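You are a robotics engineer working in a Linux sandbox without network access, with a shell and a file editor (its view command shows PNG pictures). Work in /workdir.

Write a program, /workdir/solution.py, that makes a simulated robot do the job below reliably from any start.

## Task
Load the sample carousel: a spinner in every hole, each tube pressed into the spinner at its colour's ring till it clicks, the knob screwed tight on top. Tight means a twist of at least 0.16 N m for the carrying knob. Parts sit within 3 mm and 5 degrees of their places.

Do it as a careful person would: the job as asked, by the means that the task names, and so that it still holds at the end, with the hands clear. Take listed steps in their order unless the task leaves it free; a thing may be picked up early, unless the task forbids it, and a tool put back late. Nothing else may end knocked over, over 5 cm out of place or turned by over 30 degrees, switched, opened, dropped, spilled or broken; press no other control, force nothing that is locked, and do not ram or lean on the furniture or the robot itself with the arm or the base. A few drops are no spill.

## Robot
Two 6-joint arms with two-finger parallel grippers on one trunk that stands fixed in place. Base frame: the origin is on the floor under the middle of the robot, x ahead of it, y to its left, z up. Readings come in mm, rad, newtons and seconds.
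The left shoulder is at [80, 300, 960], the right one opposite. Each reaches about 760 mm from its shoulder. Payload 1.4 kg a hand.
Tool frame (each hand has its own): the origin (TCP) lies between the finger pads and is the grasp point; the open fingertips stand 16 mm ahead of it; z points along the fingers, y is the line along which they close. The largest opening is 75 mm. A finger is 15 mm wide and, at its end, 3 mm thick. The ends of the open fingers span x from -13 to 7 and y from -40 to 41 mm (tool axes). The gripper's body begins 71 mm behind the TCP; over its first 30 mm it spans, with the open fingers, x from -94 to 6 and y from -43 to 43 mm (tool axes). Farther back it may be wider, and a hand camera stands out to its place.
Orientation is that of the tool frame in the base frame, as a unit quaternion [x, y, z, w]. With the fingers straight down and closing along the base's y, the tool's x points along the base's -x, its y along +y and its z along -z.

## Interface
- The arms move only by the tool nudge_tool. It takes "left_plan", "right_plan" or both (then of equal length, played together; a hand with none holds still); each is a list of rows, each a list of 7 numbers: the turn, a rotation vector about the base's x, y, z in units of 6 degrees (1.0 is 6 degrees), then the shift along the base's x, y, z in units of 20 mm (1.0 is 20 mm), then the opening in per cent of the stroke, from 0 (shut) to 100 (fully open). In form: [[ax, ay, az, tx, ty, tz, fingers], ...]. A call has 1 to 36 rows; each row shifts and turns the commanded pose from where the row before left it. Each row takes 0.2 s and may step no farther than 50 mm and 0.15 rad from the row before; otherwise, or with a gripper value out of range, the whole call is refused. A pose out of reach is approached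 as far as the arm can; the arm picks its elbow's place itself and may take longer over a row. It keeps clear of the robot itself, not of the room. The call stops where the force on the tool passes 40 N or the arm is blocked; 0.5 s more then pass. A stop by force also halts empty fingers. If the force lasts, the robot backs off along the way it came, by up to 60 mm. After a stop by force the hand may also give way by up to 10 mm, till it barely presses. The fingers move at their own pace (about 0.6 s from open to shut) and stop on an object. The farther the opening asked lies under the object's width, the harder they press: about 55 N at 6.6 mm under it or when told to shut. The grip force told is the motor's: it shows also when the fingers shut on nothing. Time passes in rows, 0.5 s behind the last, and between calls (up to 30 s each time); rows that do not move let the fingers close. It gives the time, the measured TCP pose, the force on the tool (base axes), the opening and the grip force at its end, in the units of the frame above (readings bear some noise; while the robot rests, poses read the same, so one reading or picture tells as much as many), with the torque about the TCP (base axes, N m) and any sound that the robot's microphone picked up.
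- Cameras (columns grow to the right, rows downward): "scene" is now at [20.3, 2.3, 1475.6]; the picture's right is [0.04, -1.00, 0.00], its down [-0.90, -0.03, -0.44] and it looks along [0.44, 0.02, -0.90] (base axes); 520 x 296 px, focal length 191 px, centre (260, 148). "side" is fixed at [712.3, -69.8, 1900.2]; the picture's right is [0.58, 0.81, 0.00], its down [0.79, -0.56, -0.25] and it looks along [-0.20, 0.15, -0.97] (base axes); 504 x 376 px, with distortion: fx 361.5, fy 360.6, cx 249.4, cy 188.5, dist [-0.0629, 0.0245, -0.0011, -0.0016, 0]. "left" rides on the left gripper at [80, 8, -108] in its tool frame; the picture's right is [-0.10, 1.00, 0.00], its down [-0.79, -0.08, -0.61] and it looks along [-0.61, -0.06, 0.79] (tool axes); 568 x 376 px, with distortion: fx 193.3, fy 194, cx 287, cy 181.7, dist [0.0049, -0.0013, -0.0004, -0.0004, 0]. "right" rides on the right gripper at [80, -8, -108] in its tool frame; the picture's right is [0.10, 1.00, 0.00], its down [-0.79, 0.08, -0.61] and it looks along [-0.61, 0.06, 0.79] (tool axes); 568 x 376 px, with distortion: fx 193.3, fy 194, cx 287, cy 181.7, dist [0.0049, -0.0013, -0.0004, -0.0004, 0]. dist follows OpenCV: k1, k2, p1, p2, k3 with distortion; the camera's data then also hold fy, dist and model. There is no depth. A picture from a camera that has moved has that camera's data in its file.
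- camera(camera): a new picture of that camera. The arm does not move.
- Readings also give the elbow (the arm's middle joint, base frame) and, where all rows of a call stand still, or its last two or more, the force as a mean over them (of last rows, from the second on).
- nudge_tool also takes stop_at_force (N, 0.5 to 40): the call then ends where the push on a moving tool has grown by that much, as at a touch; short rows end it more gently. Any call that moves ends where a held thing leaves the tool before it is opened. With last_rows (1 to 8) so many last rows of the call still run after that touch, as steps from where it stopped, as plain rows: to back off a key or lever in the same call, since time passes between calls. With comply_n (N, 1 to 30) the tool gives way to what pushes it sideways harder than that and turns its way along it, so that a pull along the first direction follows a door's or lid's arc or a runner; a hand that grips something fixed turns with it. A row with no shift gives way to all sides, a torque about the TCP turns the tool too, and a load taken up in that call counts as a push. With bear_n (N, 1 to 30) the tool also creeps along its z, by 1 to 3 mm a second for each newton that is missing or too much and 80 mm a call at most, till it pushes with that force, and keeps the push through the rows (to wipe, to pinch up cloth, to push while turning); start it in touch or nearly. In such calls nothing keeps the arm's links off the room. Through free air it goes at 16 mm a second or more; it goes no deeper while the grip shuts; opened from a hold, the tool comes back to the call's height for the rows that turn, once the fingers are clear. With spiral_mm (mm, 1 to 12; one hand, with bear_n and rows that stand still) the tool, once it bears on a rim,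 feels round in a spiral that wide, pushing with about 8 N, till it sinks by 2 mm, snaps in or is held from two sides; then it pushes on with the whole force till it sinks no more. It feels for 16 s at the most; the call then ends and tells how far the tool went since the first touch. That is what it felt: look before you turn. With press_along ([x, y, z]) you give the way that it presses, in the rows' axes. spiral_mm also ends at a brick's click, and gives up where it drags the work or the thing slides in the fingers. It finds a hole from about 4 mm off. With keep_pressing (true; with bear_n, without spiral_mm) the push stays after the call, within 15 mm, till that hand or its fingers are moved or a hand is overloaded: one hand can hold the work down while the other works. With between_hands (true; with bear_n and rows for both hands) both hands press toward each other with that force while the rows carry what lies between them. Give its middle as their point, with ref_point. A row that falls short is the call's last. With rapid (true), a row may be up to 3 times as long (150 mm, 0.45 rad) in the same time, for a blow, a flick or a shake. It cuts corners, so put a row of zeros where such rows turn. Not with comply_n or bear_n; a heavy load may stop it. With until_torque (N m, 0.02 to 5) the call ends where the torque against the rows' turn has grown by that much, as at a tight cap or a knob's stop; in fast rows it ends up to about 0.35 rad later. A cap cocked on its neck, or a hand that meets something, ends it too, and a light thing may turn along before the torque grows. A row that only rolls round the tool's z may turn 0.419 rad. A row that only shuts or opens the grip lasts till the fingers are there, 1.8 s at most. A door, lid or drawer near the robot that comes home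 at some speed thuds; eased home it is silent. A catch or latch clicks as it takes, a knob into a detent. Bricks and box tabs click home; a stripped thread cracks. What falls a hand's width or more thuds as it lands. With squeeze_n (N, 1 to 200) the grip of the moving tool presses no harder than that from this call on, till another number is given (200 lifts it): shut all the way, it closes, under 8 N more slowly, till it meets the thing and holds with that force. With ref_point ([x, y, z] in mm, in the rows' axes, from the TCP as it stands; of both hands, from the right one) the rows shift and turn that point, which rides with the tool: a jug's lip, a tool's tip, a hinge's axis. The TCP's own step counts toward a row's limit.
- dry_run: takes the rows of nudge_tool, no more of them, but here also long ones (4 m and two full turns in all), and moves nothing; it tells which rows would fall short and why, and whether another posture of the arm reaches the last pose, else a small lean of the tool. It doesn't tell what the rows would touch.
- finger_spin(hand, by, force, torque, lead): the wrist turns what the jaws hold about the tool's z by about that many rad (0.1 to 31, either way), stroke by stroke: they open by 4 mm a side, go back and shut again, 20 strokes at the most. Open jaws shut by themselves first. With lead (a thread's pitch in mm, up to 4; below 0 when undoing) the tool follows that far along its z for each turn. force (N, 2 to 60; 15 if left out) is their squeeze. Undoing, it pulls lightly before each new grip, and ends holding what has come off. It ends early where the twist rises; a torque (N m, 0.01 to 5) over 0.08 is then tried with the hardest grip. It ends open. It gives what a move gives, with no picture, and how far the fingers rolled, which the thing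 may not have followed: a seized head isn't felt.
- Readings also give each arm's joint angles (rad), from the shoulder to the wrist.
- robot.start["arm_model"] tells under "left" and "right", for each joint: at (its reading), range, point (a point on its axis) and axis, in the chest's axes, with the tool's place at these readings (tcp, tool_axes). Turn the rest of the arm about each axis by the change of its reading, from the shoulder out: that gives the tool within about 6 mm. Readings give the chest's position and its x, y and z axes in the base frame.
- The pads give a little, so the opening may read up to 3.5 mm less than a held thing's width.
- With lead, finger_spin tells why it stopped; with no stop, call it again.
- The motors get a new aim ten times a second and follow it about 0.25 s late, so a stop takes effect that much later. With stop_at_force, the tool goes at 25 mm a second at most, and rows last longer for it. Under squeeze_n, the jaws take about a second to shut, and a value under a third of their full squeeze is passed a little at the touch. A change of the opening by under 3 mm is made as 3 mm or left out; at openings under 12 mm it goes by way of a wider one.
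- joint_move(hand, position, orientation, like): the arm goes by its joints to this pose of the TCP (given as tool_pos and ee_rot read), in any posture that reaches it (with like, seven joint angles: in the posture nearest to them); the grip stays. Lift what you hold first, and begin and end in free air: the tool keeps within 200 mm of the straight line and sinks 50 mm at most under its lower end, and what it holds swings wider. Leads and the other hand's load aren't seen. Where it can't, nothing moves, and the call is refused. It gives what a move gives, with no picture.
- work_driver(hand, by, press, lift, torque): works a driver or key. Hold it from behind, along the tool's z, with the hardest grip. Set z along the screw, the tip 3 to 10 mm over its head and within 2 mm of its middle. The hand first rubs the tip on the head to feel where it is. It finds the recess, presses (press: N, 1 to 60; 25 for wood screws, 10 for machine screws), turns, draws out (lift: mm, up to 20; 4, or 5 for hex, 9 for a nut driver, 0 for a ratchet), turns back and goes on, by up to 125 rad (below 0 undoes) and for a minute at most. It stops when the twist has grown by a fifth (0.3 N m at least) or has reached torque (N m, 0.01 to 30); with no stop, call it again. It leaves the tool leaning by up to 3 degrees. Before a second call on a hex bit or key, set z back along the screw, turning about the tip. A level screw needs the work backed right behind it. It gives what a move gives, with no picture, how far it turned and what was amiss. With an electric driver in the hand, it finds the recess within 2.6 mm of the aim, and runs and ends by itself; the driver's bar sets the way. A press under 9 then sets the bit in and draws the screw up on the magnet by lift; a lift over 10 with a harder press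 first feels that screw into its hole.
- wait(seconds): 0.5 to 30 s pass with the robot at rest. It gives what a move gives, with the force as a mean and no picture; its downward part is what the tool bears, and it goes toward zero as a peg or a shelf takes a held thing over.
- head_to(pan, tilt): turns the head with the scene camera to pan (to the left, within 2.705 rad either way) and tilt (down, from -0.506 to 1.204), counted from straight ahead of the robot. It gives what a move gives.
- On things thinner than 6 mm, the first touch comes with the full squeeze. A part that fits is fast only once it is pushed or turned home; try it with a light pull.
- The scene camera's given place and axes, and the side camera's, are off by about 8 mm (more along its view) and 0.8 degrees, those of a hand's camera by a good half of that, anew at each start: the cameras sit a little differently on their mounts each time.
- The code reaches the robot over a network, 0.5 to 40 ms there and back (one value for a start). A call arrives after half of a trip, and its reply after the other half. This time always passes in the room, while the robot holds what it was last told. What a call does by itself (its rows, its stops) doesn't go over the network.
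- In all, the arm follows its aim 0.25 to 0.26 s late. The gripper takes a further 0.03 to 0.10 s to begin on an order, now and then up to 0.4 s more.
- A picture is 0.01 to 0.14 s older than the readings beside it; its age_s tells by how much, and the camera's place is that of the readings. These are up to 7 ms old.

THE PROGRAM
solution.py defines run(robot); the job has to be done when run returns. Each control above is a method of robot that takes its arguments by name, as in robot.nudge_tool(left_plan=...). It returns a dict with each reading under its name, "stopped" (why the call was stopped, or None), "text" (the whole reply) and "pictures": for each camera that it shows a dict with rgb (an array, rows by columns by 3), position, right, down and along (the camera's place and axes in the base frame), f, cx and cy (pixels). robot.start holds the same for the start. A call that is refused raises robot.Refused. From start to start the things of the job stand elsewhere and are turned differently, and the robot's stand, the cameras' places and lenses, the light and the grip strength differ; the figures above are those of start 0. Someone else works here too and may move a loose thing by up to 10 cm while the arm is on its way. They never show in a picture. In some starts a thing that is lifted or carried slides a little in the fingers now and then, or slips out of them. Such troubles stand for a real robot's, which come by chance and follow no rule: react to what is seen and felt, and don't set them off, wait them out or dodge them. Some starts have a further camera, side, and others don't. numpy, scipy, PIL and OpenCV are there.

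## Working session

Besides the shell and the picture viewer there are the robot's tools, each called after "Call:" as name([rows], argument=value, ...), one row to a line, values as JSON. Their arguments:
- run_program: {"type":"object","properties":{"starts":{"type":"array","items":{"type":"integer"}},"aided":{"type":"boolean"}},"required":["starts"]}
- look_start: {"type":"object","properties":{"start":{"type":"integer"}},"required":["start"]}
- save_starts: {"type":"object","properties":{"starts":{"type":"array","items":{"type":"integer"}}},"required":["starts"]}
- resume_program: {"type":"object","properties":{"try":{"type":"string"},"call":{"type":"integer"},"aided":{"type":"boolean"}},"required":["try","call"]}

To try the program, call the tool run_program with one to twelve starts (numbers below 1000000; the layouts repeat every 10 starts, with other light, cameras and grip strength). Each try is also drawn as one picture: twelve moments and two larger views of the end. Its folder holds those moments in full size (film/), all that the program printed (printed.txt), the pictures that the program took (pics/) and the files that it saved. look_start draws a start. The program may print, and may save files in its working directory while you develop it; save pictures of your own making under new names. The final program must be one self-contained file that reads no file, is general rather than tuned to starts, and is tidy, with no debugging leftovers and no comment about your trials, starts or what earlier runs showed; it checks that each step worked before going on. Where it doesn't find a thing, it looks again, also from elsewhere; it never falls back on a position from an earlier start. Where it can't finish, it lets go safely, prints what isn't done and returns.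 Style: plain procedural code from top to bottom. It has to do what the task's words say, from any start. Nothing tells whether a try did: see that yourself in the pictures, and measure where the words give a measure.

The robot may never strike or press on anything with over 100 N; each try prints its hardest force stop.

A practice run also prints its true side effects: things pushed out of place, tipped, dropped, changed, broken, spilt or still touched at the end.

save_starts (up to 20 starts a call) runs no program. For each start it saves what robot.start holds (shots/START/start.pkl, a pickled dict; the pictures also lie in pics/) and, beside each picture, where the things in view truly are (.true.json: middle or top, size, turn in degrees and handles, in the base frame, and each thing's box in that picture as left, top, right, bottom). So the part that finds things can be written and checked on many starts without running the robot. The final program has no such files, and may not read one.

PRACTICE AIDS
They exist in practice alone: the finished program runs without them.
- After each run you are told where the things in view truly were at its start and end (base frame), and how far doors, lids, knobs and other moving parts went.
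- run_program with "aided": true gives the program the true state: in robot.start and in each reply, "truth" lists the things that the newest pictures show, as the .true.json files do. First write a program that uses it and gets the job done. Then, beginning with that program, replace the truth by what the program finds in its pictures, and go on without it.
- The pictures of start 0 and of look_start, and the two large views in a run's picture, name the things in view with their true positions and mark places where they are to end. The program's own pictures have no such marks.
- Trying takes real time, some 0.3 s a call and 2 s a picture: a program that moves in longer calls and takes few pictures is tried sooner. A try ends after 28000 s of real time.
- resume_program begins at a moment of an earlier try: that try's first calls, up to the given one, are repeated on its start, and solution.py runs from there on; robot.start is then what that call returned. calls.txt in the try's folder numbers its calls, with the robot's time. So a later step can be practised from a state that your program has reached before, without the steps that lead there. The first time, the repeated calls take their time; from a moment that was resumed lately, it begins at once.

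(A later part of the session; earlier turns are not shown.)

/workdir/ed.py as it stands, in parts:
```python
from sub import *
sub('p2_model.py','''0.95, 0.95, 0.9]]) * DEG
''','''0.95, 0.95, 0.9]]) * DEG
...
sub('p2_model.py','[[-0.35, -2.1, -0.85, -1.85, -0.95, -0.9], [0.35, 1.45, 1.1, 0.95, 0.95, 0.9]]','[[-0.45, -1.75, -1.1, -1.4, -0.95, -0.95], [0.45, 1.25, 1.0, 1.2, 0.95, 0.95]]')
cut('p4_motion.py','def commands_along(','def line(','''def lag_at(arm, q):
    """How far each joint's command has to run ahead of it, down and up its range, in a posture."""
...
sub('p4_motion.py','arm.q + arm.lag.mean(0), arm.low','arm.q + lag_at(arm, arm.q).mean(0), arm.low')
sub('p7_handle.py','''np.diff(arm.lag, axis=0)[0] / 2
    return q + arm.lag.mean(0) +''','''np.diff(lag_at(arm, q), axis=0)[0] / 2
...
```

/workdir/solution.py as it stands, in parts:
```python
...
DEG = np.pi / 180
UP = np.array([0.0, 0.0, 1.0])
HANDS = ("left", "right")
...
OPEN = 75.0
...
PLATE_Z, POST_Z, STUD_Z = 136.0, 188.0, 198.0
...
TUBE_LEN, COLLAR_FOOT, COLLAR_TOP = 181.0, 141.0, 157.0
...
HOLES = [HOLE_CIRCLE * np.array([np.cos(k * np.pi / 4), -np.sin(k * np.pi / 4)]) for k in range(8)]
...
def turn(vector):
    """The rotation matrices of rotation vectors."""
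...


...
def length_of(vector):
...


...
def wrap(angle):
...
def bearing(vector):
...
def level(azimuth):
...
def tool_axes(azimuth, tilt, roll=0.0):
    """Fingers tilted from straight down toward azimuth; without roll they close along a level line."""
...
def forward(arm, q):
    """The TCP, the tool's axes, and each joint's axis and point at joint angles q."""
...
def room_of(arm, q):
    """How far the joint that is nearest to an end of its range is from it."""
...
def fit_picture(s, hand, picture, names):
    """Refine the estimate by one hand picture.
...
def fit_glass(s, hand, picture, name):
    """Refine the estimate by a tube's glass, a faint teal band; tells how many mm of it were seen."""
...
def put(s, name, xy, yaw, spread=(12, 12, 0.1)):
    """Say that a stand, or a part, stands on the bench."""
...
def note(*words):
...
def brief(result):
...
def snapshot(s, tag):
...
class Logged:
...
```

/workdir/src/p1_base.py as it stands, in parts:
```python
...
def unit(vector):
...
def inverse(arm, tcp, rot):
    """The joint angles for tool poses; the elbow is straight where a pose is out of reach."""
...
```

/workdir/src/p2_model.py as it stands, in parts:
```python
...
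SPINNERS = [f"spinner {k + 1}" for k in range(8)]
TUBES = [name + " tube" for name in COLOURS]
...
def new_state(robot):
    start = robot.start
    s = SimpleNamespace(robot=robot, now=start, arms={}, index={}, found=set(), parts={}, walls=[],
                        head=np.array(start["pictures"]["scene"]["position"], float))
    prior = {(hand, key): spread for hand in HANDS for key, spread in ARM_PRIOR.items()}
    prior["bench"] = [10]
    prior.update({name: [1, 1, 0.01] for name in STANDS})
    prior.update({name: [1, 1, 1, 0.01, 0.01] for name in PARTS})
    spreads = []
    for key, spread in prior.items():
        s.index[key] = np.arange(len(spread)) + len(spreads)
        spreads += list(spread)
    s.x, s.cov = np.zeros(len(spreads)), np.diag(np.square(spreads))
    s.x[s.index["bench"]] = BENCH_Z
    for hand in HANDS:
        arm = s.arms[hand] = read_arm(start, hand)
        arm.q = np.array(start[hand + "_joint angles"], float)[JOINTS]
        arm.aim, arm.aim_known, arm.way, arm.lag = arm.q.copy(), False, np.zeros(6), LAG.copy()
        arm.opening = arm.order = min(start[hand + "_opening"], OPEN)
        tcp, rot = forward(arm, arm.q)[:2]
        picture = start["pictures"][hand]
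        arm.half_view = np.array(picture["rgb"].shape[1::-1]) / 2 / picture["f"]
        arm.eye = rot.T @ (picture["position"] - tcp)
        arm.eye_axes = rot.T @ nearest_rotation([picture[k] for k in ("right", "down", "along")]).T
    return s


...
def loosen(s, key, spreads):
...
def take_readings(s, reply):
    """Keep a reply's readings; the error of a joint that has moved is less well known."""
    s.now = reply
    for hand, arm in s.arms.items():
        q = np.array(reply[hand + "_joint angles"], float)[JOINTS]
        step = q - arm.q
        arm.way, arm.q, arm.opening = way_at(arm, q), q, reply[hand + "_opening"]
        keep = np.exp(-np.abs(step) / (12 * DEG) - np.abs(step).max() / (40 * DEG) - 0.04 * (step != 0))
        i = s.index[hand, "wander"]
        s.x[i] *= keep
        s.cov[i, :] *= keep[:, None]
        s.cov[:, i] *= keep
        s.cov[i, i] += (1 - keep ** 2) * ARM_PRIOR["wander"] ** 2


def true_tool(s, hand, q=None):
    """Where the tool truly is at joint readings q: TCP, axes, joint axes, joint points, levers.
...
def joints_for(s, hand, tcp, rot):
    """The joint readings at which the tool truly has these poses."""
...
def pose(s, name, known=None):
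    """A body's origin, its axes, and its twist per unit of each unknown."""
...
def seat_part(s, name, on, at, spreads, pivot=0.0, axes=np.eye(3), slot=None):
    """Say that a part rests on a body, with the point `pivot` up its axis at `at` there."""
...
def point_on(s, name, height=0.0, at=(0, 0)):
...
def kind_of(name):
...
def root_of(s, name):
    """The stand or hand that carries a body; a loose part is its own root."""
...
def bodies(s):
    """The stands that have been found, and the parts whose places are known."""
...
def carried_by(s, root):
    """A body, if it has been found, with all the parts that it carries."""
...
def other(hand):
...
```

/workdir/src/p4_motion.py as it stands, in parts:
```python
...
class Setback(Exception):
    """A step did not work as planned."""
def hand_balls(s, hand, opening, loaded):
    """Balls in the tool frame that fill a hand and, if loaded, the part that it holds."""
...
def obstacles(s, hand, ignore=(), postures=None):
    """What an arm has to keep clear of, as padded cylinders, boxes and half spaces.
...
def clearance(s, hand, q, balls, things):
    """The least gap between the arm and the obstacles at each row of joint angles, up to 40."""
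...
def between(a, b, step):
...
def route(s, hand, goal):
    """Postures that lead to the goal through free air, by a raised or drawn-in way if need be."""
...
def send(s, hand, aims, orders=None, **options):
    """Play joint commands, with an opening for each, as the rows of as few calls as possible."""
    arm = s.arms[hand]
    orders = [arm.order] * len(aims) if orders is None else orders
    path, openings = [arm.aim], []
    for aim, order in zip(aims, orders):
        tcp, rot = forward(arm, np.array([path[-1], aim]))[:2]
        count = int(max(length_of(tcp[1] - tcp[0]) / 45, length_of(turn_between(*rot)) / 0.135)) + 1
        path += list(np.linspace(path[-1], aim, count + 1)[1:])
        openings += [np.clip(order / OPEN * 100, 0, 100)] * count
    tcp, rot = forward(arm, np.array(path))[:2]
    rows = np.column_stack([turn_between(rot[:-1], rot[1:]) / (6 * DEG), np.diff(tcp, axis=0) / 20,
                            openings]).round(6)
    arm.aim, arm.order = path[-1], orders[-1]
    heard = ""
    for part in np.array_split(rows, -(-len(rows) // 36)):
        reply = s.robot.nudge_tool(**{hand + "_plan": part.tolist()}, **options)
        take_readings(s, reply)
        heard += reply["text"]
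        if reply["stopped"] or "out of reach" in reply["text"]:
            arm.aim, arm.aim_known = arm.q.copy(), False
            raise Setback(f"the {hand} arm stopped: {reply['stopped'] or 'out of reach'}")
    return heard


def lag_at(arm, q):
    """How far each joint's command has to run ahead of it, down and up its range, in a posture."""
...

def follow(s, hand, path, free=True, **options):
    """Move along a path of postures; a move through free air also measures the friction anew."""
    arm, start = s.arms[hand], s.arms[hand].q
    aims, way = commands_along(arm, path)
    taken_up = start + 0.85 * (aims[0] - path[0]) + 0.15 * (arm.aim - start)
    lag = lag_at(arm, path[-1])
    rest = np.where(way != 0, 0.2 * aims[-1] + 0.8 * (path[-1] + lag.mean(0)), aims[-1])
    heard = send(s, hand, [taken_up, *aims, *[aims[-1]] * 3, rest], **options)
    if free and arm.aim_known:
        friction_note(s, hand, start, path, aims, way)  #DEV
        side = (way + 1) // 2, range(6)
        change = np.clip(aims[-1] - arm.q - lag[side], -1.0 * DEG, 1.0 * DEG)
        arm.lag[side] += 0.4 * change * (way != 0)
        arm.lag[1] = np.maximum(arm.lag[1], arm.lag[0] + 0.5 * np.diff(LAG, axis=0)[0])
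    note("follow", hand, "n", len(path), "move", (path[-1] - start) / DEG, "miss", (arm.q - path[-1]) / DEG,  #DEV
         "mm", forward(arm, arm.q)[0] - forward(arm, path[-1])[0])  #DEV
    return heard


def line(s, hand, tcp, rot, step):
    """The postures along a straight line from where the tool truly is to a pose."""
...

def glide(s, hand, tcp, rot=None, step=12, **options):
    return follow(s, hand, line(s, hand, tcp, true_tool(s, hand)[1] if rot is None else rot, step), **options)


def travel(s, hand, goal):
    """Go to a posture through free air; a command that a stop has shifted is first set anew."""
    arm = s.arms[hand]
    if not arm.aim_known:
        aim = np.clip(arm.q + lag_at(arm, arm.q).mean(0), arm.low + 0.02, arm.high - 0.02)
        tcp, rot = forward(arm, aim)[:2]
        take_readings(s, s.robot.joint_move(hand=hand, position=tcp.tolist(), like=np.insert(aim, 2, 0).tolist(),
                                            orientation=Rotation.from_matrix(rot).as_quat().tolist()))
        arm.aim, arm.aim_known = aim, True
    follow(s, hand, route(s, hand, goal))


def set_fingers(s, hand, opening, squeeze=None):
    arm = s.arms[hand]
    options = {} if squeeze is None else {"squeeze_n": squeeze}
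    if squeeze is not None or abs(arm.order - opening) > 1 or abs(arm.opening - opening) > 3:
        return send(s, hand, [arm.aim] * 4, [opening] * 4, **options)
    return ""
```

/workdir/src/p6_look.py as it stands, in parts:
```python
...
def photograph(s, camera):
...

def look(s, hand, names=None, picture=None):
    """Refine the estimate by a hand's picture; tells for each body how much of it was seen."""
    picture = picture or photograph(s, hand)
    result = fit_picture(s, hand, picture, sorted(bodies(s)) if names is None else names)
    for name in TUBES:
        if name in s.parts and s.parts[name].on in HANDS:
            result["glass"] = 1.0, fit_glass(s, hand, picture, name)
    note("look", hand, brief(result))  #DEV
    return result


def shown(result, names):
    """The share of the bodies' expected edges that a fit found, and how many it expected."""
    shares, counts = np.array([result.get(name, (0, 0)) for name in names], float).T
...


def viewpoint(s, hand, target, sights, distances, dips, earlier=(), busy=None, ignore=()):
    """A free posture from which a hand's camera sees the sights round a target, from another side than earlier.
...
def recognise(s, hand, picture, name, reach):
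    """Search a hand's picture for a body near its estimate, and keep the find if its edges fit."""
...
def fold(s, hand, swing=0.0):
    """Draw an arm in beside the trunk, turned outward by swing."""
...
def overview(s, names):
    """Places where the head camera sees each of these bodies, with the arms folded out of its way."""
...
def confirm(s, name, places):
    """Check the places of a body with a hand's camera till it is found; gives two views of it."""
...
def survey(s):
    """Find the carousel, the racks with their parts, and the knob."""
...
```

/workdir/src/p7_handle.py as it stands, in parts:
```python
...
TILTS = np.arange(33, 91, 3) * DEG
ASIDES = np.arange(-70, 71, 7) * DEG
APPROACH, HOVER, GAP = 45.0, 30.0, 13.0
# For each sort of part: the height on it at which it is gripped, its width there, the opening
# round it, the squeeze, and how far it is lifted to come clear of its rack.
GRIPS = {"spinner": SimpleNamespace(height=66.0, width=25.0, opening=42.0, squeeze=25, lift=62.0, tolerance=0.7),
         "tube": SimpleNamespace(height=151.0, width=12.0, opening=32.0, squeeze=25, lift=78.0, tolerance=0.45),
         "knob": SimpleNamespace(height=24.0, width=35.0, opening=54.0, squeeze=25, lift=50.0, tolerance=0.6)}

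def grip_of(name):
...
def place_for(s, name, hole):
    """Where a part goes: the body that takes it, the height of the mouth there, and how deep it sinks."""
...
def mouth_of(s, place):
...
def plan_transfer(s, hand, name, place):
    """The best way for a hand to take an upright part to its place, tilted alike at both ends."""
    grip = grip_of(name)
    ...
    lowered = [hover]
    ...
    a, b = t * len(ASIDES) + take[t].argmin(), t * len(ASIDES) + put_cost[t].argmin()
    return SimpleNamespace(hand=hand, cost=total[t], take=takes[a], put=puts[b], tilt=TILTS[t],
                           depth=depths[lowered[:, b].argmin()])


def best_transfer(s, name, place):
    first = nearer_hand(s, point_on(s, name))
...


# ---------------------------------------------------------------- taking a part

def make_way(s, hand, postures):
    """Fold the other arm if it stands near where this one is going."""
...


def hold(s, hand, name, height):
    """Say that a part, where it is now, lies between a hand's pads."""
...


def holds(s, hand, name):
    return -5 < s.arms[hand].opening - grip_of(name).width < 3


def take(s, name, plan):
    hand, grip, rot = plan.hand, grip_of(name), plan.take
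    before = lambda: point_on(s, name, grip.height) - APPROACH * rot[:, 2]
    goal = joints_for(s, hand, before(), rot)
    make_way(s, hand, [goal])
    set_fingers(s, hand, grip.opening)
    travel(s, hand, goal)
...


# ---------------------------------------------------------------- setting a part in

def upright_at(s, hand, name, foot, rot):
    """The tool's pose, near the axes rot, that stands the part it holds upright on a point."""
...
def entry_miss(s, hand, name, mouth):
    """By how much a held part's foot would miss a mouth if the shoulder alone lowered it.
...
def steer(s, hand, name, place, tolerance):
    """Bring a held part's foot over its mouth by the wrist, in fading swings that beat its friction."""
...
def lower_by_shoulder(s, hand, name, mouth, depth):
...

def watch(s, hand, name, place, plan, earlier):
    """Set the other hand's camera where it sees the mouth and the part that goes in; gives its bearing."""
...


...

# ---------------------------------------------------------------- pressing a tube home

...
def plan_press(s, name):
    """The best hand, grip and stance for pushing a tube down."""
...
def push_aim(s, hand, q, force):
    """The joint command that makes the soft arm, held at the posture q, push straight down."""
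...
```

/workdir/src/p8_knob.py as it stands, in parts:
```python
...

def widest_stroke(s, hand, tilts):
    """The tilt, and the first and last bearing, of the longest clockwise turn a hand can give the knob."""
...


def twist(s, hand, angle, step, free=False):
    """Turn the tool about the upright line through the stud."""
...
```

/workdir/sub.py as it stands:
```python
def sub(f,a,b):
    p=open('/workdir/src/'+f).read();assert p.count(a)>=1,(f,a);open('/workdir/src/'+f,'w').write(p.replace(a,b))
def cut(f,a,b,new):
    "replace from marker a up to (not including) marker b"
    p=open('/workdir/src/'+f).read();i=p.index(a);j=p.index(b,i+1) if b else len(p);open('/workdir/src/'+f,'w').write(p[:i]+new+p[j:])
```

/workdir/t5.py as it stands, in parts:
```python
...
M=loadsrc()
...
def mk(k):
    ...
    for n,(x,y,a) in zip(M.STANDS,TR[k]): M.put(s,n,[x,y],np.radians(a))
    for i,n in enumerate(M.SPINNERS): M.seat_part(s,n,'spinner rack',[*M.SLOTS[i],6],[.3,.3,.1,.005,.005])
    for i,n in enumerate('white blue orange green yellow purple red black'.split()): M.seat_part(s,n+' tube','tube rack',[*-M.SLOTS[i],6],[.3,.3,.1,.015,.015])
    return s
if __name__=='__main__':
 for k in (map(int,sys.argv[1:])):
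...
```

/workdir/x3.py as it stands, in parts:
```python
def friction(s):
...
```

```bash
cd /workdir; cp -r src src_bak1; python - <<'E'
from sub import *
sub('p2_model.py','''found=set(), parts={}, walls=[],
                        head=''','''found=set(), parts={}, walls=[],
                        heard=[], doubted=set(), head=''')
sub('p2_model.py','''    s.now = reply
    for hand''','''    s.now = reply
    s.heard.append(str(reply.get("heard", "")))
    for hand''')
sub('p4_motion.py','''    heard = ""
''','')
sub('p4_motion.py','''        heard += reply["text"]
''','')
sub('p4_motion.py',''''out of reach'}")
    return heard
''',''''out of reach'}")
''')
sub('p4_motion.py','''def follow(s, hand, path, free=True, **options):
    """Move along a path of postures; a move through free air also measures the friction anew."""''','''def follow(s, hand, path, free=True, ease=0.8):
    """Move along a path of postures, and at its end ease the commands' lead by a share.

    A move through free air also measures the friction anew.
    """''')
sub('p4_motion.py','''0.2 * aims[-1] + 0.8 * (path[-1] + lag.mean(0)), aims[-1])
    heard = send(s, hand, [taken_up, *aims, *[aims[-1]] * 3, rest], **options)''','''(1 - ease) * aims[-1] + ease * (path[-1] + lag.mean(0)), aims[-1])
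    send(s, hand, [taken_up, *aims, *[aims[-1]] * 3, rest])''')
sub('p4_motion.py','''  #DEV
    return heard
''','''  #DEV
''')
sub('p4_motion.py','''def glide(s, hand, tcp, rot=None, step=12, **options):
    return follow(s, hand, line(s, hand, tcp, true_tool(s, hand)[1] if rot is None else rot, step), **options)
''','''def glide(s, hand, tcp, rot=None, step=12, free=True):
    follow(s, hand, line(s, hand, tcp, true_tool(s, hand)[1] if rot is None else rot, step), free)


def rise(s, hand, height):
    """Lift a hand straight up by as much of a height as its arm reaches."""
    tcp, rot = true_tool(s, hand)[:2]
    path = joints_for(s, hand, tcp + np.outer(np.linspace(0, height, int(height / 8) + 2)[1:], UP), rot)
    follow(s, hand, path[:max(np.cumprod(room_of(s.arms[hand], path) > -0.05).sum(), 1)], free=False)
''')
cut('p4_motion.py','def travel(','def set_fingers','''def retake_command(s, hand):
    """Set an arm's command anew, to where the arm is, after a stop has shifted it."""
    arm = s.arms[hand]
    if not arm.aim_known:
        aim = np.clip(arm.q + lag_at(arm, arm.q).mean(0), arm.low + 0.02, arm.high - 0.02)
        tcp, rot = forward(arm, aim)[:2]
        take_readings(s, s.robot.joint_move(hand=hand, position=tcp.tolist(), like=np.insert(aim, 2, 0).tolist(),
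                                            orientation=Rotation.from_matrix(rot).as_quat().tolist()))
        arm.aim, arm.aim_known = aim, True


def travel(s, hand, goal):
    """Go to a posture through free air."""
    retake_command(s, hand)
    follow(s, hand, route(s, hand, goal))


''')
sub('p4_motion.py','''        return send(s, hand, [arm.aim] * 4, [opening] * 4, **options)
    return ""
''','''        send(s, hand, [arm.aim] * 4, [opening] * 4, **options)
''')

cut('p6_look.py','def look(','def shown','''def look(s, hand, names=None):
    """Refine the estimate by a hand's picture; tells for each body how much of it was seen.

    A stand, or a part on the bench, that fails to show where it should is doubted and left out.
    """
    picture, names = photograph(s, hand), sorted(bodies(s)) if names is None else names
    before = s.x.copy(), s.cov.copy()
    result = fit_picture(s, hand, picture, names)
    roots = {root: shown(result, carried_by(s, root)) for root in {root_of(s, n) for n in names} - set(HANDS)}
    missing = {root for root, (share, count) in roots.items() if share < 0.3 and count > 50}
    s.doubted = (s.doubted | missing) - {root for root, (share, count) in roots.items() if share > 0.6 and count > 50}
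    if missing:
        s.x, s.cov = before
        result = fit_picture(s, hand, picture, [name for name in names if root_of(s, name) not in missing])
    for name in TUBES:
        if name in s.parts and s.parts[name].on in HANDS:
            result["glass"] = 1.0, fit_glass(s, hand, picture, name)
    note("look", hand, brief(result), "ROOTS", brief(roots), "MISSING %s" % missing if missing else "")  #DEV
    return result


''')
sub('p6_look.py','''    for hand in HANDS:
        look(s, hand, [hand])
    sort_tubes''','''    for hand in HANDS:
        look(s, hand, [hand])
    sort_tubes''')

cut('p7_handle.py','def best_transfer','# ---------------------------------------------------------------- taking a part','''def best_transfer(s, names, hole):
    """The part among these, and the plan, for the easiest transfer; near parts and hands come first."""
    choices = sorted(((name, hand) for name in names for hand in HANDS),
                     key=lambda c: length_of(point_on(s, c[0]) - s.arms[c[1]].points[1]))
    plans = []
    for name, hand in choices:
        plans.append(plan_transfer(s, hand, name, place_for(s, name, hole)))
        if plans[-1].cost < 1.2:
            break
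    plan = min(plans, key=lambda plan: plan.cost)
    note("PLAN", plan.name, "to", hole, plan.hand, "cost", plan.cost, "tilt", plan.tilt / DEG, "depth", plan.depth)  #DEV
    if not np.isfinite(plan.cost):
        raise Setback(f"no hand can bring the {kind_of(plan.name)} to its place")
    return plan


''')
sub('p7_handle.py','''    return SimpleNamespace(hand=hand, cost=total[t], take=takes[a], put=puts[b], tilt=TILTS[t],
                           depth=''','''    return SimpleNamespace(hand=hand, name=name, place=place, cost=total[t], take=takes[a], put=puts[b],
                           tilt=TILTS[t], depth=''')

cut('p7_handle.py','def take(','# ---------------------------------------------------------------- setting a part in','''def reach_round(s, hand, name, height, rot, tolerance):
    """Bring the open fingers, from close by, round a part at a height on it."""
    for _ in range(4):
        glide(s, hand, point_on(s, name, height), rot, step=9)
        look(s, hand)
        miss = point_on(s, name, height) - true_tool(s, hand)[0]
        note("reach miss", miss @ rot)  #DEV
        if length_of(miss) < tolerance:
            return
        tolerance += 0.7
    raise Setback(f"the fingers did not get round the {name}")


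def come_near(s, hand, name, tcp, rot, opening):
    """Bring a hand to a pose near a part and make sure that the part is there."""
    goal = joints_for(s, hand, tcp, rot)
    make_way(s, hand, [goal])
    set_fingers(s, hand, opening)
    travel(s, hand, goal)
    share, count = shown(look(s, hand), [name])
    if root_of(s, name) in s.doubted or share < 0.35 or count < 10:
        s.doubted.add(root_of(s, name))
        raise Setback(f"the {name} is not where it was")


def take(s, plan):
    hand, name, grip, rot = plan.hand, plan.name, grip_of(plan.name), plan.take
    before = lambda: point_on(s, name, grip.height) - APPROACH * rot[:, 2]
    come_near(s, hand, name, before(), rot, grip.opening)
    if length_of(np.cross(before() - true_tool(s, hand)[0], rot[:, 2])) > 4:
        glide(s, hand, before(), rot)
    reach_round(s, hand, name, grip.height, rot, 2.5)
    set_fingers(s, hand, 0, grip.squeeze)
    note("gripped", s.arms[hand].opening, s.now[hand + "_grip_force"])  #DEV
    check_grip(s, hand, name)
    hold(s, hand, name, grip.height)
    rise(s, hand, grip.lift)
    check_grip(s, hand, name)
    loosen(s, name, SLIDE)
    look(s, hand)
    note("in hand", s.x[s.index[name]] / [1, 1, 1, DEG, DEG])  #DEV


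''')
cut('p7_handle.py','def holds(','def reach_round','''def holds(s, hand, name):
    return -5 < s.arms[hand].opening - grip_of(name).width < 3


def check_grip(s, hand, name):
    if not holds(s, hand, name):
        raise Setback(f"the {name} is not between the fingers")


''')
sub('p7_handle.py','''APPROACH, HOVER, GAP = 45.0, 30.0, 13.0
''','''APPROACH, HOVER, GAP = 45.0, 30.0, 14.0
# How far a part may have slid and turned in the fingers during a long move.
SLIDE = np.array([1.5, 0.1, 1.5, 0.003, 0.04])
''')
cut('p7_handle.py','def watch(','# ---------------------------------------------------------------- pressing a tube home','''def pose_over(s, plan, height):
    """The tool's pose that holds a plan's part upright at a height over its mouth."""
    return upright_at(s, plan.hand, plan.name, mouth_of(s, plan.place) + height * UP, plan.put)


def watch(s, plan, side):
    """Set the other hand's camera where it sees the mouth and the part, across a bearing; gives its own."""
    name, watcher, mouth = plan.name, other(plan.hand), mouth_of(s, plan.place)
    busy = [joints_for(s, plan.hand, *pose_over(s, plan, height))
            for height in (HOVER + 10, -plan.depth / 2, -plan.depth - 45)]
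    rim = level(np.arange(6) * np.pi / 3) * 14 - (8 if name in TUBES else 0) * UP
    sights = mouth + np.vstack([rim, np.outer(np.linspace(0.1, 0.85, 5) * grip_of(name).height, UP)])
    set_fingers(s, watcher, OPEN)
    goal, azimuth = viewpoint(s, watcher, mouth + 15 * UP, sights, [160, 190, 225, 270, 320, 390, 470],
                              np.array([22, 14, 30, 38, 46]) * DEG, [side], busy,
                              [name, plan.place.on] if name in TUBES else [name])
    travel(s, watcher, goal)
    return azimuth


def check_carousel(s, hand):
    look(s, hand)
    if "carousel" in s.doubted:
        raise Setback("the carousel is not where it was")


def line_up(s, plan):
    """Watch a held part and move it till it stands upright just over its mouth."""
    hand, name, tolerance = plan.hand, plan.name, grip_of(plan.name).tolerance
    for attempt in range(9):
        check_grip(s, hand, name)
        loosen(s, name, [0.2, 0.05, 0.2, 0.002, 0.003])
        if name not in TUBES:
            look(s, hand)
        check_carousel(s, other(hand))
        mouth = mouth_of(s, plan.place)
        miss, gap = length_of(entry_miss(s, hand, name, mouth)[0]), (point_on(s, name) - mouth)[2]
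        lean = length_of(pose(s, name)[1][:2, 2])
        note("line up: miss", entry_miss(s, hand, name, mouth)[0], "gap", gap, "lean", lean / DEG, "in hand", s.x[s.index[name]] / [1, 1, 1, DEG, DEG])  #DEV
        if miss < (1.4 + 0.1 * attempt) * tolerance and 2 < gap < GAP + 9 and lean < 2 * DEG:
            return
        if miss > 5 or not GAP - 5 < gap < GAP + 8 or lean > 1.5 * DEG:
            glide(s, hand, *pose_over(s, plan, GAP))
        if GAP - 5 < (point_on(s, name) - mouth)[2]:
            steer(s, hand, name, plan.place, tolerance)
    raise Setback(f"the {name} could not be lined up")


def enter(s, plan):
    """Lower a lined-up part a little way into its mouth; tells whether it went in."""
    hand, name = plan.hand, plan.name
    lower_by_shoulder(s, hand, name, mouth_of(s, plan.place), min(14, plan.depth + 1))
    loosen(s, name, SLIDE / 2)
    look(s, other(hand))
    if name not in TUBES:
        look(s, hand)
    foot, axes, _ = pose(s, name)
    along = (foot - mouth_of(s, plan.place)) @ axes
    note("ENTER", along, "F", s.now[hand + "_ft_force"], "in hand", s.x[s.index[name]] / [1, 1, 1, DEG, DEG])  #DEV
    return along[2] < -grip_of(name).entry and length_of(along[:2]) < 2.5


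def set_in(s, plan):
    """Carry a held part to its place and lower it in as far as the hand can go."""
    hand, name = plan.hand, plan.name
    side = watch(s, plan, bearing(plan.put[:, 2]))
    check_carousel(s, other(hand))
    travel(s, hand, joints_for(s, hand, *pose_over(s, plan, HOVER)))
    for attempt in range(5):
        loosen(s, name, SLIDE)
        if name in TUBES:
            look(s, hand)
        line_up(s, plan)
        if name in TUBES or attempt:
            side = watch(s, plan, side)
            line_up(s, plan)
        if enter(s, plan):
            return
        rise(s, hand, 20)
    raise Setback(f"the {name} did not go in")


def let_sink(s, plan):
    """Lower a part that has entered, let go of it, and see that it is seated."""
    hand, name, place = plan.hand, plan.name, plan.place
    if (point_on(s, name) - mouth_of(s, place))[2] > 4 - plan.depth:
        glide(s, hand, *pose_over(s, plan, -plan.depth), step=5, free=False)
    note("LOWERED", point_on(s, name) - mouth_of(s, place), "of", plan.depth, s.now[hand + "_ft_force"])  #DEV
    set_fingers(s, hand, grip_of(name).width + 14)
    seat_part(s, name, place.on, [*place.at, place.mouth], [0.3, 0.3, 2, 0.012, 0.012], pivot=place.depth,
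              slot=place.hole)
    rise(s, hand, 28)
    seen = [shown(look(s, camera), [name]) for camera in (other(hand), hand)]
    note("SEATED", name, seen, s.x[s.index[name]] / [1, 1, 1, DEG, DEG])  #DEV


''')
sub('p7_handle.py','''lift=62.0, tolerance=0.7)''','''lift=62.0, tolerance=0.8, entry=6)''')
sub('p7_handle.py','''lift=78.0, tolerance=0.45)''','''lift=78.0, tolerance=0.45, entry=6)''')
sub('p7_handle.py','''lift=50.0, tolerance=0.6)''','''lift=50.0, tolerance=0.6, entry=1)''')
open('src/p7_handle.py','a').write('''

def press(s, name):
    """Push a tube that stands in its spinner down, harder each time, till it clicks."""
    plan = plan_press(s, name)
    hand, arm = plan.hand, s.arms[plan.hand]
    note("PRESS", name, hand, plan.cost, plan.height, np.arccos(-plan.rot[2, 2]) / DEG)  #DEV
    if not np.isfinite(plan.cost):
        raise Setback(f"no hand can press the {name}")
    come_near(s, hand, name, point_on(s, name, TUBE_LEN + 30), plan.rot, 26)
    if length_of((point_on(s, name, TUBE_LEN) - true_tool(s, hand)[0])[:2]) > 4:
        glide(s, hand, point_on(s, name, TUBE_LEN + 30), plan.rot)
    reach_round(s, hand, name, plan.height, plan.rot, 2)
    set_fingers(s, hand, 0, 30)
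    if not 3 < arm.opening < 15:
        raise Setback(f"the {name} is not between the fingers")
    q, start = arm.q, len(s.heard)
    clicked = lambda: "snap" in " ".join(s.heard[start:])
    for force in (9, 11.5, 14, 18):
        top = push_aim(s, hand, q, force)
        send(s, hand, [*np.linspace(arm.aim, top, 5)[1:], top, top, *np.linspace(top, push_aim(s, hand, q, 0), 5)])
        note("push", force, clicked(), (arm.q - q) / DEG, "opening", arm.opening, forward(arm, arm.q)[0] - forward(arm, q)[0])  #DEV
        if clicked():
            break
    set_fingers(s, hand, 26)
    rise(s, hand, TUBE_LEN + 25 - plan.height)
    if not clicked():
        raise Setback(f"the {name} did not click")
''')
cut('p8_knob.py','def twist(',None,'''def twist(s, hand, angle):
    """Turn the tool about the upright line through the stud; gives the twist that resists it at the end."""
    tcp, rot = true_tool(s, hand)[:2]
    stud = point_on(s, "carousel", STUD_Z)
    shares = np.linspace(0, 1, int(abs(angle) / (7 * DEG)) + 2)[1:]
    turns = turn(np.outer(shares * angle, UP))
    path = joints_for(s, hand, stud + turns @ (tcp - stud) - np.outer(shares, UP), turns @ rot)
    follow(s, hand, path[:max(np.cumprod(room_of(s.arms[hand], path) > -0.05).sum(), 1)], free=False, ease=0)
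    torque = -np.sign(angle) * s.now[hand + "_wrist_torque"][2]
    send(s, hand, [s.arms[hand].q + lag_at(s.arms[hand], s.arms[hand].q).mean(0)] * 2)
    return torque


def knob_height(s):
    return (point_on(s, "knob") - point_on(s, "carousel", POST_Z))[2]


def start_knob(s):
    """Set the knob on the stud and give it a first turn."""
    plan = best_transfer(s, ["knob"], None)
    stroke = widest_stroke(s, plan.hand, [plan.tilt])
    if stroke:
        plan.put = tool_axes(stroke.first - 0.2 * (stroke.first - stroke.last), plan.tilt)
    take(s, plan)
    set_in(s, plan)
    twist(s, plan.hand, 0.8 * (stroke.last - stroke.first) if stroke else -15 * DEG)
    set_fingers(s, plan.hand, GRIPS["knob"].opening)
    seat_part(s, "knob", "carousel", [0, 0, STUD_Z - 2.3], [0.3, 0.3, 1.5, 0.01, 0.01])
    tcp, rot = true_tool(s, plan.hand)[:2]
    look(s, other(plan.hand))
    glide(s, plan.hand, tcp - 35 * rot[:, 2])
    note("KNOB ON", shown(look(s, plan.hand), ["knob"]), knob_height(s))  #DEV


def tighten_knob(s):
    """Screw the knob down stroke by stroke, with a grip that slips before the carousel would turn."""
    strokes = [widest_stroke(s, hand, TILTS[::2]) for hand in HANDS]
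    if not any(strokes):
        raise Setback("no hand can turn the knob")
    stroke = max(filter(None, strokes), key=lambda stroke: stroke.merit)
    hand, grip, first = stroke.hand, GRIPS["knob"], tool_axes(stroke.first, stroke.tilt)
    centre = lambda: point_on(s, "carousel", POST_Z + knob_height(s) + grip.height)
    sweep, firm = stroke.first - stroke.last, 0
    fold(s, other(hand))
    come_near(s, hand, "knob", centre() + 28 * UP, first, grip.opening)
    for _ in range(int(12 * 2 * np.pi / sweep)):
        loosen(s, "knob", [0.05, 0.05, 0.5, 0.001, 0.001])
        loosen(s, "carousel", [0.2, 0.2, 0.003])
        check_carousel(s, hand)
        for _ in range(3):
            if length_of(centre() - true_tool(s, hand)[0]) > 3.5:
                glide(s, hand, centre(), first, step=8)
        set_fingers(s, hand, 0, 18 if firm else 12)
        check_grip(s, hand, "knob")
        torque = twist(s, hand, -min(sweep, 35 * DEG) if firm else -sweep)
        note("STROKE", "height", knob_height(s), "torque", torque, s.arms[hand].opening, s.now[hand + "_grip_force"])  #DEV
        set_fingers(s, hand, grip.opening)
        if firm and torque > TIGHT_TWIST and knob_height(s) < 2:
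            tcp, rot = true_tool(s, hand)[:2]
            glide(s, hand, tcp - 35 * rot[:, 2])
            return
        firm = torque > 0.18
        bearings = np.linspace(bearing(true_tool(s, hand)[1][:, 2]), stroke.first, 2)
        bearings = np.linspace(stroke.first - wrap(np.diff(bearings)[0]), stroke.first, int(sweep / (8 * DEG)) + 2)[1:]
        follow(s, hand, joints_for(s, hand, centre(), tool_axes(bearings, np.full(len(bearings), stroke.tilt))))
    raise Setback("the knob did not come tight")
''')
sub('p8_knob.py','''def widest_stroke''','''# The twist, in N m, that has to be read for the knob to count as tight; it allows for the joints' friction.
TIGHT_TWIST = 0.3


def widest_stroke''')
open('src/p9_run.py','w').write('''

# ---------------------------------------------------------------- the job

def find_again(s, name):
    """Look for a stand, or a part on the bench, that isn't where it was."""
    origin, rot, _ = pose(s, name)
    put(s, name, origin[:2], bearing(rot[:, 0]), (40, 40, 0.3))
    hands = sorted(HANDS, key=lambda hand: length_of(true_tool(s, hand)[0] - origin))
    if not any(recognise(s, hand, photograph(s, hand), name, 140) for hand in hands):
        confirm(s, name, overview(s, [name])[name])
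    s.doubted.discard(name)


def recover(s):
    for name in sorted(s.doubted):
        find_again(s, name)


def persist(s, step, *arguments):
    """Do a step, and after a setback take stock and try it again."""
    for _ in range(4):
        try:
            return step(s, *arguments)
        except Setback as setback:
            note("SETBACK", step.__name__, arguments, setback, "\\n" + _tb.format_exc())  #DEV
            snapshot(s, "setback")  #DEV
            if any(carried_by(s, hand) for hand in HANDS) or not s.doubted: raise  #DEV
            reason = setback
            recover(s)
    raise reason


def far_first(s):
    middle = point_on(s, "carousel")
    return sorted(range(8), key=lambda hole: -point_on(s, "carousel", 0, HOLES[hole]) @ (middle * [1, 1, 0]))


def load_part(s, names, hole):
    plan = best_transfer(s, names, hole)
    take(s, plan)
    set_in(s, plan)
    let_sink(s, plan)


def load_spinner(s, hole):
    load_part(s, [name for name in SPINNERS if s.parts[name].on != "carousel"], hole)


def load_tube(s, hole):
    load_part(s, [TUBES[hole]], hole)


def run(robot):
    robot = Logged(robot)  #DEV
    s = new_state(robot)
    try:
        survey(s)
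        for hole in far_first(s):
            persist(s, load_spinner, hole)
            snapshot(s, "done")  #DEV
        for hole in far_first(s):
            persist(s, load_tube, hole)
            persist(s, press, TUBES[hole])
            snapshot(s, "done")  #DEV
        persist(s, start_knob)
        persist(s, tighten_knob)
        for hand in HANDS:
            fold(s, hand)
        print("done")
    except Setback as setback:
        note("FAILED", setback, _tb.format_exc())  #DEV
        print("Not done:", setback)
''')
E
grep -n "heard" src/*.py; python build.py dev; python -m pyflakes solution.py 2>/dev/null | head
```

```text
src/p2_model.py:24:                        heard=[], doubted=set(), head=np.array(start["pictures"]["scene"]["position"], float))
src/p2_model.py:69:    s.heard.append(str(reply.get("heard", "")))
src/p7_handle.py:358:    q, start = arm.q, len(s.heard)
src/p7_handle.py:359:    clicked = lambda: "snap" in " ".join(s.heard[start:])
1919 lines
```

```bash
cd /workdir; cat > mock.py <<'E'
"offline logic test: ideal vision, backlash-type friction"
from t5 import *
import os
class Mock:
    class Refused(Exception): pass
    def __init__(m,s):
        m.s=s; m.start=s.now; m.q={h:s.arms[h].q.copy() for h in M.HANDS}; m.cmd={h:s.arms[h].q.copy() for h in M.HANDS}
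        m.open={h:75. for h in M.HANDS}; m.n=0; m.rows=0; m.turned=0; m.grip={h:None for h in M.HANDS}; m.mingap=99
    def reply(m,**k):
        m.n+=1;o=dict(text='',stopped=None,**k)
        for h in M.HANDS:
            o[h+'_joint angles']=np.insert(m.q[h],2,0); o[h+'_opening']=m.open[h]; o[h+'_grip_force']=0; o[h+'_ft_force']=[0,0,0]
            o[h+'_wrist_torque']=[0,0,0.4*(m.turned>5*6.28)]
        return o
    def joint_move(m,hand,position,like,orientation):
        m.cmd[hand]=np.delete(like,2); return m.reply()
    def nudge_tool(m,left_plan=None,right_plan=None,**k):
        h='left' if left_plan else 'right';s=m.s;arm=s.arms[h];rows=np.array(left_plan or right_plan);m.rows+=len(rows)
        assert len(rows)<=36 and M.length_of(rows[:,3:6]).max()<=2.5 and M.length_of(rows[:,:3]).max()*6*M.DEG<=.15
        tcp,rot=M.forward(arm,m.cmd[h])[:2];extra={}
        for r in rows:
            tcp=tcp+20*r[3:6];rot=M.turn(r[:3]*6*M.DEG)@rot
            c=M.inverse(arm,tcp,rot)
            if M.length_of(M.forward(arm,c)[0]-tcp)>3: print('OUT OF REACH',h,tcp)
            m.cmd[h]=c;lag=M.lag_at(types.SimpleNamespace(**{**vars(arm),'lag':M.LAG}),m.q[h])
            q=np.clip(m.q[h],c-lag[1],c-lag[0]);g=m.grip[h]
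            if g and g in M.TUBES and s.parts[g].on in M.SPINNERS: extra['heard']='snap'
            elif g=='knob' and s.parts[g].on=='carousel':
                d=-M.wrap(M.bearing(M.forward(arm,q)[1][:,2])-M.bearing(M.forward(arm,m.q[h])[1][:,2]));m.turned+=d;m.q[h]=q
                s.x[s.index['knob'][2]]=max(-7.7,-m.turned/6.28*1.6)
            else: m.q[h]=q
            want=r[6]*.75
            if want<1:
                p=M.true_tool(s,h,m.q[h])[0];near=[]
                for n in s.parts:
                    o,ax,_=M.pose(s,n);z=(p-o)@ax[:,2]
                    if 0<z<185: near.append((M.length_of(p-o-z*ax[:,2]),n))
                d,n=min(near);m.grip[h]=n if d<8 else None;m.open[h]=M.grip_of(n).width if d<8 else 0
            else: m.open[h]=want;m.grip[h]=None
        return m.reply(**extra)
    def head_to(m,**k): return m.reply()
M.photograph=lambda s,c:(setattr(s.robot,'n',s.robot.n+1),None)[1]
M.fit_picture=lambda s,h,p,names:{n:(.8,60) for n in names}
M.fit_glass=lambda *a:100
def scene(k,dx=0,dy=0):
    s=mk(k);s.robot=Mock(s);s.x[s.index['carousel'][:2]]+=[dx,dy]
    c=M.point_on(s,'carousel');s.middle=c
    back=M.unit(np.cross(M.point_on(s,'spinner rack')-M.point_on(s,'tube rack'),M.UP));back*=np.sign(back@c)
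    s.walls.append([*-back,back@c+150])
    M.put(s,'knob',(c-190*back)[:2],0)
    for h,arm in s.arms.items(): M.follow(s,h,M.between(arm.q,arm.q-[0,.4,0,0,0,0],25)); M.fold(s,h)
    return s
if __name__=='__main__':
    M.Logged=lambda r:r; M.survey=lambda s:None
    for a in sys.argv[1:]:
        t=time.time();s=scene(*map(int,a.split(',')));M.new_state=(lambda f:lambda r:s if r is s.robot else f(r))(M.new_state)
        M.run(s.robot);print(a,'calls',s.robot.n,'rows',s.robot.rows,'%.0fs'%(time.time()-t),flush=True)
E
NOTE=1 timeout 550 python mock.py 6 > /tmp/m6.txt 2>&1; grep -v -E "follow|look|steer|line up|reach miss|gripped|in hand" /tmp/m6.txt | cut -c1-170 | tail -70
```

```text
PLAN spinner 5 to 4 right cost 1.59 tilt 69.00 depth 12.28
view left az -50.00 dist 270 dip 22.00 aside 0.00 hidden 0.00
Traceback (most recent call last):
  File "/workdir/mock.py", line 57, in <module>
    M.run(s.robot);print(a,'calls',s.robot.n,'rows',s.robot.rows,'%.0fs'%(time.time()-t),flush=True)
    ~~~~~^^^^^^^^^
  File "sol", line 1851, in run
  File "sol", line 1815, in persist
  File "sol", line 1838, in load_spinner
  File "sol", line 1833, in load_part
  File "sol", line 1616, in set_in
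  File "sol", line 1002, in travel
  File "sol", line 921, in send
  File "/workdir/mock.py", line 38, in nudge_tool
    d,n=min(near);m.grip[h]=n if d<8 else None;m.open[h]=M.grip_of(n).width if d<8 else 0
        ~~~^^^^^^
ValueError: min() iterable argument is empty
```

```bash
cd /workdir; sed -i 's/            if want<1:/            if want<1 and m.grip[h]: pass\n            elif want<1:/; s/near=\[\]$/near=[(99,None)]/' mock.py; NOTE=1 timeout 550 python mock.py 6 > /tmp/m6.txt 2>&1; grep -v -E "follow|look|steer|line up|reach miss|gripped|in hand" /tmp/m6.txt | cut -c1-170 | tail -70
```

```text
PLAN spinner 5 to 4 right cost 1.59 tilt 69.00 depth 12.28
view left az -50.00 dist 270 dip 22.00 aside 0.00 hidden 0.00
LOWERED [ -1.12  -0.38 -10.85] of 12.28 [0, 0, 0]
SEATED spinner 5 [(np.float64(0.8), np.float64(60.0)), (np.float64(0.8), np.float64(60.0))] [0. 0. 0. 0. 0.]
PLAN spinner 8 to 3 left cost 1.03 tilt 66.00 depth 39.22
view right az 60.00 dist 270 dip 22.00 aside 0.00 hidden 0.00
LOWERED [ -1.17  -0.22 -39.45] of 39.22 [0, 0, 0]
SEATED spinner 8 [(np.float64(0.8), np.float64(60.0)), (np.float64(0.8), np.float64(60.0))] [0. 0. 0. 0. 0.]
PLAN spinner 6 to 5 right cost 0.42 tilt 69.00 depth 44.61
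view left az -30.00 dist 320 dip 22.00 aside 0.30 hidden 0.00
SETBACK load_spinner (5,) no free way for the right arm 
Traceback (most recent call last):
  File "sol", line 1815, in persist
  File "sol", line 1838, in load_spinner
  File "sol", line 1833, in load_part
  File "sol", line 1616, in set_in
  File "sol", line 1002, in travel
  File "sol", line 901, in route
sol.Setback: no free way for the right arm

FAILED no free way for the right arm Traceback (most recent call last):
  File "sol", line 1851, in run
  File "sol", line 1815, in persist
  File "sol", line 1838, in load_spinner
  File "sol", line 1833, in load_part
  File "sol", line 1616, in set_in
  File "sol", line 1002, in travel
  File "sol", line 901, in route
sol.Setback: no free way for the right arm

Not done: no free way for the right arm
6 calls 71 rows 540 9s
```

```bash
cd /workdir; python - <<'E'
from sub import *
cut('p7_handle.py','def make_way(','def hold(','''def go_first(s, hand, goal):
    """Travel to a posture; the other arm is folded if it stands near the way."""
    way = np.linspace(s.arms[hand].q, goal, 5)[1:]
    things = obstacles(s, other(hand), bodies(s), way)
    things.boxes, things.walls = [], things.walls[:1]
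    if clearance(s, other(hand), s.arms[other(hand)].q, hand_balls(s, other(hand), OPEN, True), things)[0] < 20:
        fold(s, other(hand))
    try:
        route(s, hand, goal)
    except Setback:
        fold(s, other(hand))
    travel(s, hand, goal)


''')
sub('p7_handle.py','''    goal = joints_for(s, hand, tcp, rot)
    make_way(s, hand, [goal])
    set_fingers(s, hand, opening)
    travel(s, hand, goal)
''','''    set_fingers(s, hand, opening)
    go_first(s, hand, joints_for(s, hand, tcp, rot))
''')
sub('p7_handle.py','''    side = watch(s, plan, bearing(plan.put[:, 2]))
    check_carousel(s, other(hand))
    travel(s, hand, joints_for(s, hand, *pose_over(s, plan, HOVER)))
''','''    check_carousel(s, other(hand))
    go_first(s, hand, joints_for(s, hand, *pose_over(s, plan, HOVER)))
    side = watch(s, plan, bearing(plan.put[:, 2]))
''')
sub('p7_handle.py','''            for height in (HOVER + 10, -plan.depth / 2''','''            for height in (HOVER + 10, -plan.depth / 2''')
sub('p7_handle.py','''    set_fingers(s, watcher, OPEN)
    goal, azimuth''','''    busy.append(s.arms[plan.hand].q)
    set_fingers(s, watcher, OPEN)
    goal, azimuth''')
E
cat > /tmp/f.sh <<'E'
grep -v -E "follow|look|steer|line up|reach miss|gripped|in hand|SEATED|LOWERED|STROKE|push" $1 | cut -c1-170 | awk '/^Traceback|^  File/ && !/line/ {next} {print}' | tail -${2:-70}
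E
(NOTE=1 timeout 550 python mock.py 6 > /tmp/m6.txt 2>&1 & NOTE=1 timeout 550 python mock.py 9 > /tmp/m9.txt 2>&1; wait); sh /tmp/f.sh /tmp/m6.txt; sh /tmp/f.sh /tmp/m9.txt
```

```text
PLAN spinner 5 to 4 right cost 1.59 tilt 69.00 depth 12.28
view left az -50.00 dist 270 dip 22.00 aside 0.00 hidden 0.00
PLAN spinner 8 to 3 left cost 1.03 tilt 66.00 depth 39.22
view right az 60.00 dist 270 dip 22.00 aside 0.00 hidden 0.00
PLAN spinner 6 to 5 right cost 0.42 tilt 69.00 depth 44.61
view left az -30.00 dist 320 dip 22.00 aside 0.30 hidden 0.00
PLAN spinner 7 to 2 left cost 0.32 tilt 51.00 depth 39.22
view right az 40.00 dist 270 dip 14.00 aside -0.55 hidden 0.00
PLAN spinner 4 to 6 left cost 0.37 tilt 54.00 depth 39.22
view right az 70.00 dist 270 dip 22.00 aside 0.00 hidden 0.00
PLAN spinner 3 to 1 left cost 0.38 tilt 45.00 depth 39.22
view right az 70.00 dist 270 dip 22.00 aside 0.00 hidden 0.00
PLAN spinner 2 to 7 left cost 0.40 tilt 45.00 depth 39.22
view right az 60.00 dist 270 dip 22.00 aside 0.00 hidden 0.00
PLAN spinner 1 to 0 left cost 0.32 tilt 51.00 depth 39.22
view right az 60.00 dist 270 dip 14.00 aside 0.00 hidden 0.00
PLAN white tube to 4 right cost 1.95 tilt 81.00 depth 73.71
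view left az -50.00 dist 270 dip 22.00 aside 0.00 hidden 0.00
view left az -50.00 dist 270 dip 22.00 aside 0.00 hidden 0.00
PRESS white tube right 1.00 177.00 69.00
SETBACK press ('white tube',) the fingers did not get round the white tube 
  File "sol", line 1819, in persist
  File "sol", line 1690, in press
  File "sol", line 1477, in reach_round
sol.Setback: the fingers did not get round the white tube

FAILED the fingers did not get round the white tube Traceback (most recent call last):
  File "sol", line 1859, in run
  File "sol", line 1819, in persist
  File "sol", line 1690, in press
  File "sol", line 1477, in reach_round
sol.Setback: the fingers did not get round the white tube

Not done: the fingers did not get round the white tube
6 calls 262 rows 1855 17s
PLAN spinner 5 to 3 left cost 0.45 tilt 39.00 depth 39.22
view right az 100.00 dist 470 dip 14.00 aside -0.55 hidden 0.00
view right az 100.00 dist 470 dip 14.00 aside -0.55 hidden 0.00
view right az 100.00 dist 470 dip 14.00 aside -0.55 hidden 0.00
view right az 100.00 dist 470 dip 14.00 aside -0.55 hidden 0.00
view right az 100.00 dist 470 dip 14.00 aside -0.55 hidden 0.00
SETBACK load_spinner (3,) the spinner 5 did not go in 
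  File "sol", line 1819, in persist
  File "sol", line 1842, in load_spinner
  File "sol", line 1837, in load_part
  File "sol", line 1632, in set_in
sol.Setback: the spinner 5 did not go in

FAILED the spinner 5 did not go in Traceback (most recent call last):
  File "sol", line 1855, in run
  File "sol", line 1819, in persist
  File "sol", line 1842, in load_spinner
  File "sol", line 1837, in load_part
  File "sol", line 1632, in set_in
sol.Setback: the spinner 5 did not go in

Not done: the spinner 5 did not go in
9 calls 79 rows 453 2s
```

```bash
cd /workdir; grep -v "^look" /tmp/m6.txt | grep -A16 "^PRESS" | cut -c1-200;  grep -v "^look" /tmp/m9.txt | grep -A24 "^PLAN" | cut -c1-200
```

```text
PRESS white tube right 1.00 177.00 69.00
follow right n 7 move [ -1.1   12.25 -25.67  27.04  -6.45  -7.02] miss [ 0.15 -1.09  2.76 -1.3   0.07 -0.02] mm [-3.16  0.52 -4.2 ]
follow right n 4 move [-0.15  0.97  5.2  -6.54 -0.07  0.02] miss [ 0.08 -0.12  2.23 -1.03  0.06 -0.02] mm [ -3.57  -0.42 -12.44]
reach miss [-12.66  -2.27  -1.79]
follow right n 2 move [-0.08  0.12 -2.23  1.03 -0.06  0.02] miss [ 0.08 -0.12  1.59 -0.52  0.02 -0.02] mm [-3.11 -0.16 -9.2 ]
reach miss [-9.45 -2.12 -1.1 ]
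follow right n 2 move [-0.08  0.12 -1.59  0.52 -0.02  0.02] miss [ 0.06 -0.12  1.29 -0.36  0.02 -0.02] mm [-2.59 -0.23 -7.4 ]
reach miss [-7.66 -1.7  -0.75]
follow right n 1 move [-0.06  0.12 -1.29  0.36 -0.02  0.02] miss [ 0.01 -0.12  0.99 -0.26  0.02 -0.02] mm [-1.79 -0.6  -5.43]
reach miss [-5.72 -0.87 -0.31]
SETBACK press ('white tube',) the fingers did not get round the white tube 
Traceback (most recent call last):
  File "sol", line 1819, in persist
  File "sol", line 1690, in press
  File "sol", line 1477, in reach_round
sol.Setback: the fingers did not get round the white tube

PLAN spinner 5 to 3 left cost 0.45 tilt 39.00 depth 39.22
follow left n 20 move [-50.08  30.69  28.17 -57.04  18.56  24.49] miss [-0.04 -0.03  0.03  0.   -0.03 -0.02] mm [-0.17 -0.05 -0.02]
follow left n 6 move [ -3.35  13.44  -1.17 -13.14  -1.93  -2.88] miss [-0.02 -0.02  0.04  0.02 -0.03 -0.02] mm [-0.2  -0.22 -0.12]
reach miss [-0.32 -0.19  0.15]
gripped 25.00 0
follow left n 8 move [  0.   -12.04  -7.27  19.31  -0.     0.  ] miss [-0.   -0.09  0.03  0.08  0.   -0.  ] mm [-0.22 -0.28  0.12]
in hand [0. 0. 0. 0. 0.]
follow left n 15 move [ 27.29  10.45 -33.53  22.71  -0.87  -1.23] miss [ 0.04 -0.06  0.04  0.07  0.01  0.04] mm [-0.27 -0.43 -0.03]
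view right az 100.00 dist 470 dip 14.00 aside -0.55 hidden 0.00
follow right n 29 move [ 40.51  88.21 -75.79 -40.47 -25.71 -11.53] miss [-0.    0.01  0.01 -0.   -0.   -0.01] mm [ 0.01 -0.01 -0.18]
line up: miss [-4.35 -2.47] gap 29.97 lean 0.05 in hand [0. 0. 0. 0. 0.]
follow left n 2 move [-0.04  0.66  3.02 -3.73 -0.01 -0.04] miss [ 0.04 -0.05  0.06  0.07  0.01  0.04] mm [-0.32 -0.46 -0.17]
steer miss [-2.82 -1.72] gap 13.83
steer miss [-0.19 -0.06] gap 15.13
line up: miss [-0.19 -0.06] gap 15.13 lean 0.60 in hand [0. 0. 0. 0. 0.]
follow left n 14 move [0.   4.51 0.   0.   0.   0.  ] miss [ 0.   -0.05  0.    0.    0.    0.  ] mm [0.03 0.01 0.32]
ENTER [ -2.65   1.29 -13.67] F [0, 0, 0] in hand [0. 0. 0. 0. 0.]
follow left n 3 move [ 0.   -1.06 -3.49  4.56 -0.    0.  ] miss [-0.   -0.12  0.07  0.08  0.   -0.  ] mm [-0.53 -0.25  0.27]
line up: miss [-5.41 -2.62] gap 6.83 lean 3.89 in hand [0. 0. 0. 0. 0.]
follow left n 2 move [-0.04 -3.23  3.37 -4.03 -0.1  -0.04] miss [ 0.04 -0.14  0.06  0.09  0.01  0.04] mm [-0.4  -0.51  0.33]
steer miss [-2.91 -1.77] gap 14.33
steer miss [-0.28 -0.11] gap 15.64
line up: miss [-0.28 -0.11] gap 15.64 lean 0.66 in hand [0. 0. 0. 0. 0.]
view right az 100.00 dist 470 dip 14.00 aside -0.55 hidden 0.00
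follow right n 1 move [ 0.   -0.01 -0.01  0.    0.    0.01] miss [-0.    0.01  0.01 -0.   -0.   -0.01] mm [ 0.01 -0.01 -0.18]
```

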